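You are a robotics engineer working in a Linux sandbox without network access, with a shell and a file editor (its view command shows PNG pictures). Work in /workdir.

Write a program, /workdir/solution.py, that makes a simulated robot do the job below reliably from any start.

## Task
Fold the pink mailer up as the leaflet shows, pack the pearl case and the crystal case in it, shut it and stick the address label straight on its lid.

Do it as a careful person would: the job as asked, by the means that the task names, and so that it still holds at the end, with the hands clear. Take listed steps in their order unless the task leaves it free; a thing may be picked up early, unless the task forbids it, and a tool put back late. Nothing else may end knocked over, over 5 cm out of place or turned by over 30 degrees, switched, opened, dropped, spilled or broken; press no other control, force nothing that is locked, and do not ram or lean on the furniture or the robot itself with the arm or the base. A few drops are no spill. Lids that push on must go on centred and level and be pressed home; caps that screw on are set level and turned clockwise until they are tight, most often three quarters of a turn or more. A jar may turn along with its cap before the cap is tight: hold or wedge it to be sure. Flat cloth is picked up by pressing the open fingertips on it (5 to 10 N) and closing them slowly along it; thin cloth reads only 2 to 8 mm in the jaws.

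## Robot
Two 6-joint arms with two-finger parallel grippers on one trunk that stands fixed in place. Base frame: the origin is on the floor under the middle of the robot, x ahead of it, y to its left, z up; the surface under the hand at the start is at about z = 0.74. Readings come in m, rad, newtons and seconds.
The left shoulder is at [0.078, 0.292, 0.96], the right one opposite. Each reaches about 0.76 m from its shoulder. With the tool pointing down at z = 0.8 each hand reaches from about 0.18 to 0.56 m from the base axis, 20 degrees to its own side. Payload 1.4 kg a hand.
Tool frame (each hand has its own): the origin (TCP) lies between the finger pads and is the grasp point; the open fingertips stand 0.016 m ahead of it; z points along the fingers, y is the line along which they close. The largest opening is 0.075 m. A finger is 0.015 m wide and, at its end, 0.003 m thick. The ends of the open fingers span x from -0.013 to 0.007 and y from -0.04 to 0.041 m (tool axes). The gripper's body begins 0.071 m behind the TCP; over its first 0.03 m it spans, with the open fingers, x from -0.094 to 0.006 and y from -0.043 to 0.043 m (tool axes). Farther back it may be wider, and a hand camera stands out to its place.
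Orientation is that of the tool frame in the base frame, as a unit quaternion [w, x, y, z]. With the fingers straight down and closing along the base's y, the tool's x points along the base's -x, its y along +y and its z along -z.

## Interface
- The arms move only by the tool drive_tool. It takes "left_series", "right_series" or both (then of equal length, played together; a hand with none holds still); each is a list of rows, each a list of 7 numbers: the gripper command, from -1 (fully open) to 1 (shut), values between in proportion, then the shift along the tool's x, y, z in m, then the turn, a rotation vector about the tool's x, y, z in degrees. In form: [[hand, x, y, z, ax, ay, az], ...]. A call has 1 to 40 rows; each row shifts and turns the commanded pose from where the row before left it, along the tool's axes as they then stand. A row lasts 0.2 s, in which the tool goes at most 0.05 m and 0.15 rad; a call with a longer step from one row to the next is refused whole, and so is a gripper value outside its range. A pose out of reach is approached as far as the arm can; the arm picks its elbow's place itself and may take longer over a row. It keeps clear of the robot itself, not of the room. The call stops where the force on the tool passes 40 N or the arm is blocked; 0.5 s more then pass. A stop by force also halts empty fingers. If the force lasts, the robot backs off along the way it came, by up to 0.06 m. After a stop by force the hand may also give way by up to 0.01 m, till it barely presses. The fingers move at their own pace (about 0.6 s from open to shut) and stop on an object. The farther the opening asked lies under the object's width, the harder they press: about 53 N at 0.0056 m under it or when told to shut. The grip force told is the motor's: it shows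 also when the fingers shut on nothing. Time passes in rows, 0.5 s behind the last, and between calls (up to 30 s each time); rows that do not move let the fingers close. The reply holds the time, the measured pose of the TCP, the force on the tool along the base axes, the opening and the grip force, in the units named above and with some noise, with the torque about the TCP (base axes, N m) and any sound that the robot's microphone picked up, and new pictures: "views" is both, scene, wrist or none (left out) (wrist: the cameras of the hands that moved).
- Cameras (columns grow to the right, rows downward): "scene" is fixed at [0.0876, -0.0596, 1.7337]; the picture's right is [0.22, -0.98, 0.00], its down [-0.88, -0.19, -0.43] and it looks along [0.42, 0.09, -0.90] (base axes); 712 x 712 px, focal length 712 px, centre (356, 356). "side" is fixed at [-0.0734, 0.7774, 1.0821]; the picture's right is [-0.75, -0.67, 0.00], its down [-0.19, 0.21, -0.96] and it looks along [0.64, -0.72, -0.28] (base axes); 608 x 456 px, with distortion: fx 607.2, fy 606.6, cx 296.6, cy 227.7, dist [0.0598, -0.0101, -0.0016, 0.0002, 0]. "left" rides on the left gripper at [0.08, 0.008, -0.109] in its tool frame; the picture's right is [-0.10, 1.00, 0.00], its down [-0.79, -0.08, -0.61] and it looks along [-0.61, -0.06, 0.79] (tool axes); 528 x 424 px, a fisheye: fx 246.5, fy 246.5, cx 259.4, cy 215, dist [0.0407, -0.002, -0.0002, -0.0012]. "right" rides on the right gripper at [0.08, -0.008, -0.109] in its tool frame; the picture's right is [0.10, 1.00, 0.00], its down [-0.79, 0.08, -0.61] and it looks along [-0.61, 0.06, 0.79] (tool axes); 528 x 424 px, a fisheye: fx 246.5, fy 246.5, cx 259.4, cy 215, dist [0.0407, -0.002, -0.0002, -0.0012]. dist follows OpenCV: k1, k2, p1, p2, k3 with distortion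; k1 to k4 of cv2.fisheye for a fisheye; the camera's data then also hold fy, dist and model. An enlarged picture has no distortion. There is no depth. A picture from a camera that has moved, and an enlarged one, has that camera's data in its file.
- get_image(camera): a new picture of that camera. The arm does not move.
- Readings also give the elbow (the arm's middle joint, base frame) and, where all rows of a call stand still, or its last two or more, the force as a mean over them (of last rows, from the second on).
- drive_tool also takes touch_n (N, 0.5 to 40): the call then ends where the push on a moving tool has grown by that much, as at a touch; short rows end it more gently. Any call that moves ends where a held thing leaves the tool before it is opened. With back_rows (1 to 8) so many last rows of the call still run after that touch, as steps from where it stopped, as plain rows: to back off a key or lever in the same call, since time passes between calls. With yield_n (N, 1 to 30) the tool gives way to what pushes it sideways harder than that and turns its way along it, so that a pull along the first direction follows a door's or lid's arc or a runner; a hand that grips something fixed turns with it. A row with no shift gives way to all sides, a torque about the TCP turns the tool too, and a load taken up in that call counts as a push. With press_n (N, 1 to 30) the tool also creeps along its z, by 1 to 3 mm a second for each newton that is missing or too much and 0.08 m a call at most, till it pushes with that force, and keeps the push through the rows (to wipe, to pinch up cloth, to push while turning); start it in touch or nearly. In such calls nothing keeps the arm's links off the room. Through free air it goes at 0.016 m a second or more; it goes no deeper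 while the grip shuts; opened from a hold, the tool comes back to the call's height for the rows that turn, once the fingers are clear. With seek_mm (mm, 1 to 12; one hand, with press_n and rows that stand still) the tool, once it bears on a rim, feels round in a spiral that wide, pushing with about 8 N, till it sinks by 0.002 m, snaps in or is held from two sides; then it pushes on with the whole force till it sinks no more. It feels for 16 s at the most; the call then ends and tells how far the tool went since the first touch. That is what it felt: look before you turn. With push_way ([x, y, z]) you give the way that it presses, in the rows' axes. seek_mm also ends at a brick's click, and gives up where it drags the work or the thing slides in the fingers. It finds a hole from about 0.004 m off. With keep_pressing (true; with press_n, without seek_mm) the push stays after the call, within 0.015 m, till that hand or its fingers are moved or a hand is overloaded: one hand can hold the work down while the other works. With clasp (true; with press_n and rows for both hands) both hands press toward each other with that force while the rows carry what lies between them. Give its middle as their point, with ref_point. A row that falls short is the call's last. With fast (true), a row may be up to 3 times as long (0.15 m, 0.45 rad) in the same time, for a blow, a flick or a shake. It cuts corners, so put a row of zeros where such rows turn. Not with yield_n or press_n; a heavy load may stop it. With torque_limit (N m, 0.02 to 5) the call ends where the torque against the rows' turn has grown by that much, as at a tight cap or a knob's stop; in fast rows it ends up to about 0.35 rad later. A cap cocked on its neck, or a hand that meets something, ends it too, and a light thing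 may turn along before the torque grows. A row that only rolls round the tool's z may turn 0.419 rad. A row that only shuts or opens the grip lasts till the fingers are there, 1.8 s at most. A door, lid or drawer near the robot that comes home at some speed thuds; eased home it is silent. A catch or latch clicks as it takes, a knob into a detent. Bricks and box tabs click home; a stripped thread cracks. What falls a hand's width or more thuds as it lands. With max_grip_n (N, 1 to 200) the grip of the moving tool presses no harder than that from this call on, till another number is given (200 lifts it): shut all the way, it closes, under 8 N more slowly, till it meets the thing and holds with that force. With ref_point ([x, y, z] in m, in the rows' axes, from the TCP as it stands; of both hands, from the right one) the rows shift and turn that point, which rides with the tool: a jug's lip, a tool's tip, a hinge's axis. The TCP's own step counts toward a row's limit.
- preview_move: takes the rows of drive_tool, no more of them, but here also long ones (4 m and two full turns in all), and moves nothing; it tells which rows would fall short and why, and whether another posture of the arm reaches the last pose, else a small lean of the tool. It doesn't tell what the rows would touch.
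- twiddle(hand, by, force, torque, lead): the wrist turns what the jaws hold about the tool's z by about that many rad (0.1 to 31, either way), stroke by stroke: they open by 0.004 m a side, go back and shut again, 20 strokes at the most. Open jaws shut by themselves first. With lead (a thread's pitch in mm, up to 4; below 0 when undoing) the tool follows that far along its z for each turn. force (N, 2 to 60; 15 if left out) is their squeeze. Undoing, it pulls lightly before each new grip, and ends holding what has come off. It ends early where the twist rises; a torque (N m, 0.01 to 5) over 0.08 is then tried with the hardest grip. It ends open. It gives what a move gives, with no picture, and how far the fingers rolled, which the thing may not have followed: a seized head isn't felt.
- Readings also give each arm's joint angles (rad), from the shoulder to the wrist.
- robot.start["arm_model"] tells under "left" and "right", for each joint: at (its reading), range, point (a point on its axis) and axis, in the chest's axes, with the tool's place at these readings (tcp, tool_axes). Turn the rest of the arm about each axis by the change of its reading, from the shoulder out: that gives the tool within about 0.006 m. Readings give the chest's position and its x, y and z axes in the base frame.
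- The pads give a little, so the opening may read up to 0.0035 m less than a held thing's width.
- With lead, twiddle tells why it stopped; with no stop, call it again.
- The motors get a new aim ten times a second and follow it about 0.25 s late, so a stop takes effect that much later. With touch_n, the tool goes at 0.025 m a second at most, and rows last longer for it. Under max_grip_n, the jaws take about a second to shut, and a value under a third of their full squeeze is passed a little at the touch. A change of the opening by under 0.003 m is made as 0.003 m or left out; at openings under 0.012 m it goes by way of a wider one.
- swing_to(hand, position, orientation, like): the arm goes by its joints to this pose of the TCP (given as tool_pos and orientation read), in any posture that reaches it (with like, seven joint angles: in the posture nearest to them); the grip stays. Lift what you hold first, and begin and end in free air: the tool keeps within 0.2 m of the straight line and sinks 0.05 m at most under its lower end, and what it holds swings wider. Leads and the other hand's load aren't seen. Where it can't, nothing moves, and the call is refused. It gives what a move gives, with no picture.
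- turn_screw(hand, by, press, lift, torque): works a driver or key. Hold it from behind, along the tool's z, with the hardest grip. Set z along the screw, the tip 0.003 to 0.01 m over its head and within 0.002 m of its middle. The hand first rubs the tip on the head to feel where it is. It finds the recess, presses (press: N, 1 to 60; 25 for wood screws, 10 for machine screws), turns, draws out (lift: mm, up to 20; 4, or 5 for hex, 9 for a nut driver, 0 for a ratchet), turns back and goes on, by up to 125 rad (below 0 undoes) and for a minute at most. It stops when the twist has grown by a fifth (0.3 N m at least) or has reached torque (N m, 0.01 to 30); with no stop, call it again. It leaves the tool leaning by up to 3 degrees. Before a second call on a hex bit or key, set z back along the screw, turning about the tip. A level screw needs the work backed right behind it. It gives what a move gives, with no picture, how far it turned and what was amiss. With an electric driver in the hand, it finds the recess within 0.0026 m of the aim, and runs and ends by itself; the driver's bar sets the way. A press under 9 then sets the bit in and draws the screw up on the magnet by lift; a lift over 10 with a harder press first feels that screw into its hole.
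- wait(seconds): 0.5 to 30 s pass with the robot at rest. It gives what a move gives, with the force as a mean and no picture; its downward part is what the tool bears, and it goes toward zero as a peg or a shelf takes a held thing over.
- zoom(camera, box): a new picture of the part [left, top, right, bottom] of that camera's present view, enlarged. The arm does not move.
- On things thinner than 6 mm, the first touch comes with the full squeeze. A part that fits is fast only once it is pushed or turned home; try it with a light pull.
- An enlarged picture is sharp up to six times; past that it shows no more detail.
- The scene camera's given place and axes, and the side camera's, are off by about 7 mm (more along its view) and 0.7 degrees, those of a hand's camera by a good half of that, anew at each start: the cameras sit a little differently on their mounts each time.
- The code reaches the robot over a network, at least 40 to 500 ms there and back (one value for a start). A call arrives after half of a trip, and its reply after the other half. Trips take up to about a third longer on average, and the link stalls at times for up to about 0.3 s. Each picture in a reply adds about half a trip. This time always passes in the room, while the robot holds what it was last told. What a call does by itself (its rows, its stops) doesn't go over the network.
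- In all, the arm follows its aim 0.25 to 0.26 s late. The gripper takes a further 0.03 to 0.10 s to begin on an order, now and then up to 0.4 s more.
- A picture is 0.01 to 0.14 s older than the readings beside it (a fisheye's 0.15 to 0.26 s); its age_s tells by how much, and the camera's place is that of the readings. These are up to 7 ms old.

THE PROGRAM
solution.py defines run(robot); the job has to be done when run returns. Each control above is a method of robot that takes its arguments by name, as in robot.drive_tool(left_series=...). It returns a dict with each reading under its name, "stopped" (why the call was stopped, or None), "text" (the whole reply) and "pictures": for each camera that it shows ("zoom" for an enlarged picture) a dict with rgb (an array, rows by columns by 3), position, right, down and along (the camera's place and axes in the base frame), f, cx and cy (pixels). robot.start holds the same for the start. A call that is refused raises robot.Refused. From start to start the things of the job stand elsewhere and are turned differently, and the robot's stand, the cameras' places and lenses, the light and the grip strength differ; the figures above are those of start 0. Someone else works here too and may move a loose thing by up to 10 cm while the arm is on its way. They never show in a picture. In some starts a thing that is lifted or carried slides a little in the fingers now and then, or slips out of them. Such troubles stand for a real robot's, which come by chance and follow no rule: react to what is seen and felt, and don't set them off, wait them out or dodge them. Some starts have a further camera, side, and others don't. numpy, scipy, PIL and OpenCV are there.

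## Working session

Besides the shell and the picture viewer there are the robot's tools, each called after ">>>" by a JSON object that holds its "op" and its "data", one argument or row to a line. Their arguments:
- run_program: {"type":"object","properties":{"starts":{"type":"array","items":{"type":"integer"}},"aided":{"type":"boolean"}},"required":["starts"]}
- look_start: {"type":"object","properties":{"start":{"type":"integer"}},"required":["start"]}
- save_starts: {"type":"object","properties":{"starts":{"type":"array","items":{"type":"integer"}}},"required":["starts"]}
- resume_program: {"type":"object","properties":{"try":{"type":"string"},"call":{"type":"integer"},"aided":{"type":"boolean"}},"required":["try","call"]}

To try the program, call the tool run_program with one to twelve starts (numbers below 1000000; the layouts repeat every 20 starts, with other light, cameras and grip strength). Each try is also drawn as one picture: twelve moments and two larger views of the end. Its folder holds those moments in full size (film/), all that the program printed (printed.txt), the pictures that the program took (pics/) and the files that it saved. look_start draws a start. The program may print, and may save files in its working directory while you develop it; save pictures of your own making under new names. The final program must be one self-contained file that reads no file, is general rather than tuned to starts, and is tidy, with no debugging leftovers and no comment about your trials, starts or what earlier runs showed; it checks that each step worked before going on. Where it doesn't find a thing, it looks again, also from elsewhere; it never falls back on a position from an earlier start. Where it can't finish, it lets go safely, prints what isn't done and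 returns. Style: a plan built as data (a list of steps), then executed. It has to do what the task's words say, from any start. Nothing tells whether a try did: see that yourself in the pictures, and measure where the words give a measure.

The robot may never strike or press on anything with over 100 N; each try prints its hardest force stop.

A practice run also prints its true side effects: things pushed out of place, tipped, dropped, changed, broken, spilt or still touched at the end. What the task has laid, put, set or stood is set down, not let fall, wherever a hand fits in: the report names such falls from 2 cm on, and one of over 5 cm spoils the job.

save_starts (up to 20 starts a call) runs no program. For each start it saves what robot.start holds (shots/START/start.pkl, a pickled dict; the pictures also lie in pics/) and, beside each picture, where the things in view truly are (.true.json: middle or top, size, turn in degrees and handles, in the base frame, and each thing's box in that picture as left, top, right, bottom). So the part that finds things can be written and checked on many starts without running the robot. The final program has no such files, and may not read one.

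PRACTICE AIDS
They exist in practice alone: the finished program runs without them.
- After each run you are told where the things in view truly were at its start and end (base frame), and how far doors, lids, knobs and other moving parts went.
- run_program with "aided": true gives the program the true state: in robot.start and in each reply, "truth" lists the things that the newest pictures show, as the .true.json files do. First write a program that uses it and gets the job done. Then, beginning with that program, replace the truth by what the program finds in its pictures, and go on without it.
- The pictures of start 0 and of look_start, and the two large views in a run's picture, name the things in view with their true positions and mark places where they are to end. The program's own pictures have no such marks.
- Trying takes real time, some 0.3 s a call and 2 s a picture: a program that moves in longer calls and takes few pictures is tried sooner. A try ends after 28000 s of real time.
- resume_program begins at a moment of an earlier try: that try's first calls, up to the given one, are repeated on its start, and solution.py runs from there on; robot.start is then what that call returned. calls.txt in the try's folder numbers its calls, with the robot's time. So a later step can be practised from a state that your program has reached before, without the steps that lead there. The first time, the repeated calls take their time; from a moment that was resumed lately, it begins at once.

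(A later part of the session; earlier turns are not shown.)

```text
truly, parts that move: pink mailer left inner wall turns from 90 (shut) to 0 (open) degrees: 0 at the start, 0 to 141.5 on the way, 95.9 at the end; pink mailer left wall top turns from 90 (shut) to 0 (open) degrees: 0 at the start, -10.9 to 84.7 on the way, 84.4 at the end; pink mailer left outer wall turns from 90 (shut) to 0 (open) degrees: -0 at the start, -1.4 to 90.7 on the way, 89.6 at the end; pink mailer left front ear turns from 90 (shut) to 0 (open) degrees: -0 at the start, -12.6 to 161 on the way, 133.6 at the end; pink mailer left back ear turns from 90 (shut) to 0 (open) degrees: 0 at the start, 0 to 157.6 on the way, 89.5 at the end; pink mailer right outer wall turns from 90 (shut) to 0 (open) degrees: -0 at the start, -0.2 to 90.6 on the way, 89.5 at the end; pink mailer right back ear turns from 90 (shut) to 0 (open) degrees: 0 at the start, 0 to 159.9 on the way, 89.5 at the end; pink mailer right wall top turns from 90 (shut) to 0 (open) degrees: 0 at the start, -2.1 to 83.7 on the way, 81.4 at the end
The mailer is folded, packed, shut and labelled.

start 139: the program ran to its end; ended at 1421 s after 675 calls; force stops 0; side effects: none; picture: runs/134_start139/film.png
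truly, at the start (base frame, m): pink mailer middle [0.282, 0.052, 0.741], turned -88.0 degrees; pearl case middle [0.351, 0.299, 0.748], turned 116.0 degrees; pink mailer inside top [0.286, 0.052, 0.742], turned -88.0 degrees; crystal case middle [0.533, 0.303, 0.748], turned 60.0 degrees; address label middle [0.447, -0.309, 0.815], turned -88.0 degrees; pink mailer left inner wall middle [0.275, 0.231, 0.741], turned to 0.0 degrees (shut 90.0, open 0.0); pink mailer left wall top middle [0.277, 0.201, 0.741], turned to 0.0 degrees (shut 90.0, open 0.0); pink mailer right outer wall middle [0.286, -0.068, 0.741], turned to -0.0 degrees (shut 90.0, open 0.0); pink mailer left outer wall middle [0.278, 0.171, 0.741], turned to -0.0 degrees (shut 90.0, open 0.0); pink mailer right wall top middle [0.287, -0.098, 0.741], turned to 0.0 degrees (shut 90.0, open 0.0); pink mailer left back ear middle [0.356, 0.166, 0.741], turned to 0.0 degrees (shut 90.0, open 0.0); pink mailer right front ear middle [0.208, -0.063, 0.741], turned to -0.0 degrees (shut 90.0, open 0.0); pink mailer right inner wall middle [0.288, -0.128, 0.741], turned to 0.0 degrees (shut 90.0, open 0.0); pink mailer right back ear middle [0.364, -0.058, 0.741], turned to 0.0 degrees (shut 90.0, open 0.0); pink mailer front wall middle [0.203, 0.049, 0.741], turned to -0.0 degrees (shut 90.0, open 0.0); pink mailer left front ear middle [0.2, 0.161, 0.741], turned to -0.0 degrees (shut 90.0, open 0.0)
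truly, at the end (base frame, m): pink mailer middle [0.329, -0.001, 0.741], turned -89.0 degrees; pink mailer inside top [0.333, -0.001, 0.742], turned -89.0 degrees; address label middle [0.33, -0.022, 0.795], turned -88.0 degrees; label feeder middle [0.49, -0.307, 0.777], turned -88.0 degrees; pink mailer left wall top middle [0.326, 0.089, 0.796], turned to 85.8 degrees (shut 90.0, open 0.0); pink mailer right wall top middle [0.331, -0.09, 0.796], turned to 83.3 degrees (shut 90.0, open 0.0); pink mailer left outer wall middle [0.326, 0.091, 0.769], turned to 89.5 degrees (shut 90.0, open 0.0); pink mailer left lid wing middle [0.327, 0.081, 0.774], turned to 90.9 degrees (shut 90.0, open 0.0); pink mailer left inner wall middle [0.327, 0.085, 0.769], turned to 93.4 degrees (shut 90.0, open 0.0); pink mailer left front ear middle [0.297, 0.088, 0.767], turned to 89.5 degrees (shut 90.0, open 0.0); pink mailer right outer wall middle [0.331, -0.093, 0.769], turned to 89.5 degrees (shut 90.0, open 0.0); pink mailer right lid wing middle [0.331, -0.083, 0.774], turned to 89.1 degrees (shut 90.0, open 0.0); pink mailer right inner wall middle [0.331, -0.087, 0.77], turned to 95.9 degrees (shut 90.0, open 0.0); pink mailer right front ear middle [0.301, -0.091, 0.767], turned to 89.5 degrees (shut 90.0, open 0.0); pink mailer lid middle [0.329, -0.001, 0.794], turned to 91.2 degrees (shut 90.0, open 0.0); pink mailer back wall middle [0.38, 0.0, 0.769], turned to 91.2 degrees (shut 90.0, open 0.0)
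truly, parts that move: pink mailer left inner wall turns from 90 (shut) to 0 (open) degrees: 0 at the start, 0 to 138 on the way, 93.4 at the end; pink mailer left wall top turns from 90 (shut) to 0 (open) degrees: 0 at the start, -1.9 to 87.2 on the way, 85.8 at the end; pink mailer right outer wall turns from 90 (shut) to 0 (open) degrees: -0 at the start, -0.1 to 90.5 on the way, 89.5 at the end; pink mailer left outer wall turns from 90 (shut) to 0 (open) degrees: -0 at the start, -0.3 to 90.5 on the way, 89.5 at the end; pink mailer right wall top turns from 90 (shut) to 0 (open) degrees: 0 at the start, -2 to 85.2 on the way, 83.3 at the end; pink mailer left back ear turns from 90 (shut) to 0 (open) degrees: 0 at the start, 0 to 154.7 on the way, 90.1 at the end; pink mailer right front ear turns from 90 (shut) to 0 (open) degrees: -0 at the start, -21.6 to 162.7 on the way, 89.5 at the end; pink mailer right inner wall turns from 90 (shut) to 0 (open) degrees: 0 at the start, 0 to 137.4 on the way, 95.9 at the end
The mailer is folded, packed, shut and labelled.
```

```bash
cd /workdir; cmp solution.py runs/134_start139/solution.py && echo same; grep -n "open(\|truth\|pickle" solution.py | head; cat runs/134_start138/printed.txt; python - <<'E'
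from PIL import Image
ims=[Image.open(f'/workdir/runs/134_start{s}/film.png') for s in range(130,140)]
print(ims[0].size)
W=Image.new('RGB',(1920,1200))
for i,im in enumerate(ims):
    w,h=im.size
    W.paste(im.crop((0,600,w,h)).resize((960,300)).crop((0,0,960,300)).resize((640,200)) if False else im.crop((0,600,w,h)).resize((768,240)),((i%2)*768,(i//2)*240))
W.crop((0,0,1536,1200)).save('/workdir/view/ends.png')
E
```

```text
same
The mailer is folded, packed, shut and labelled.
(1280, 1000)
```

View /workdir/runs/134_start138/film.png

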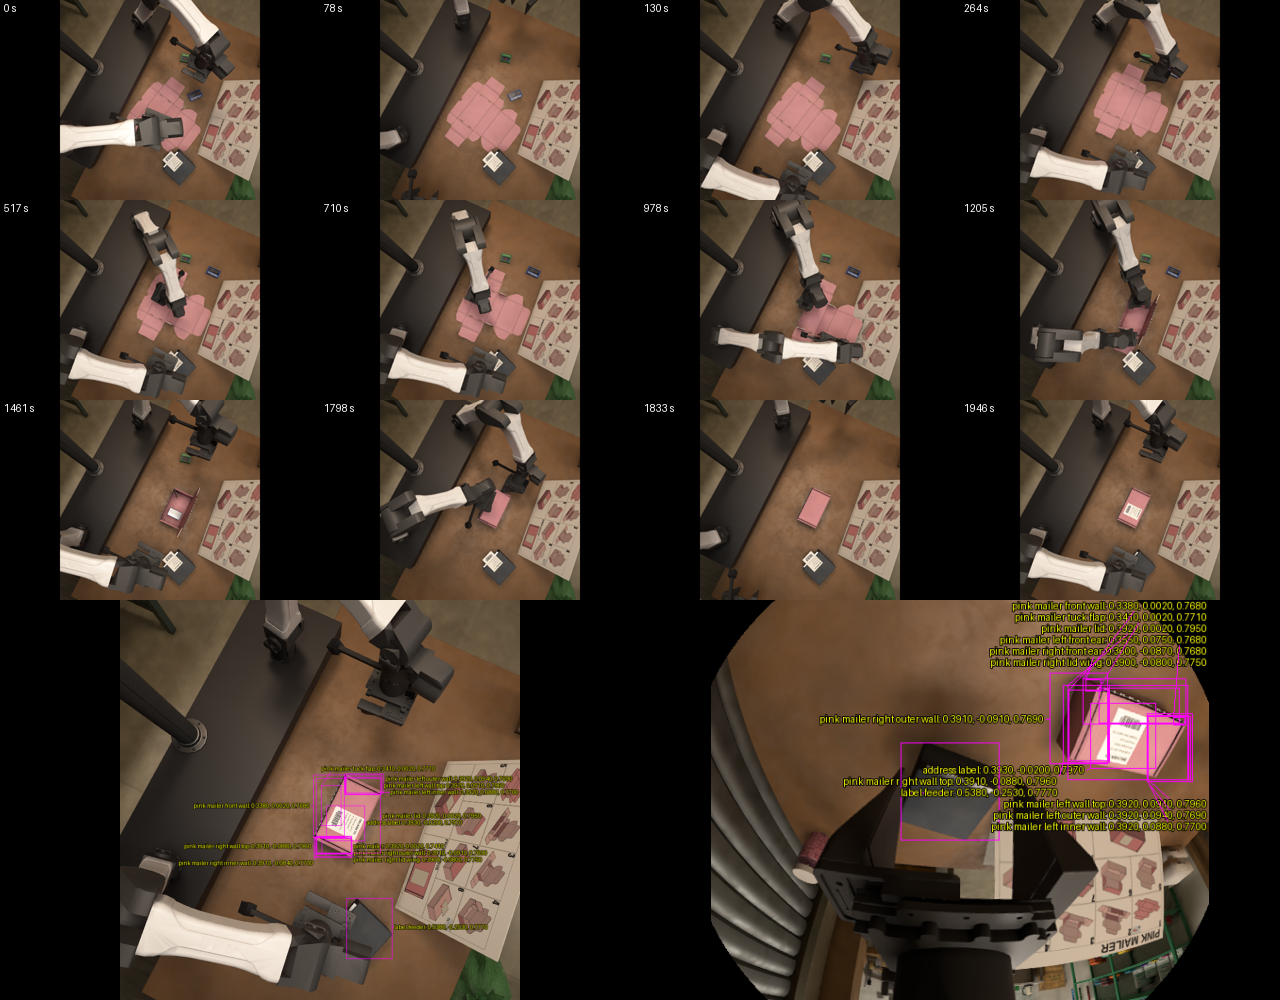

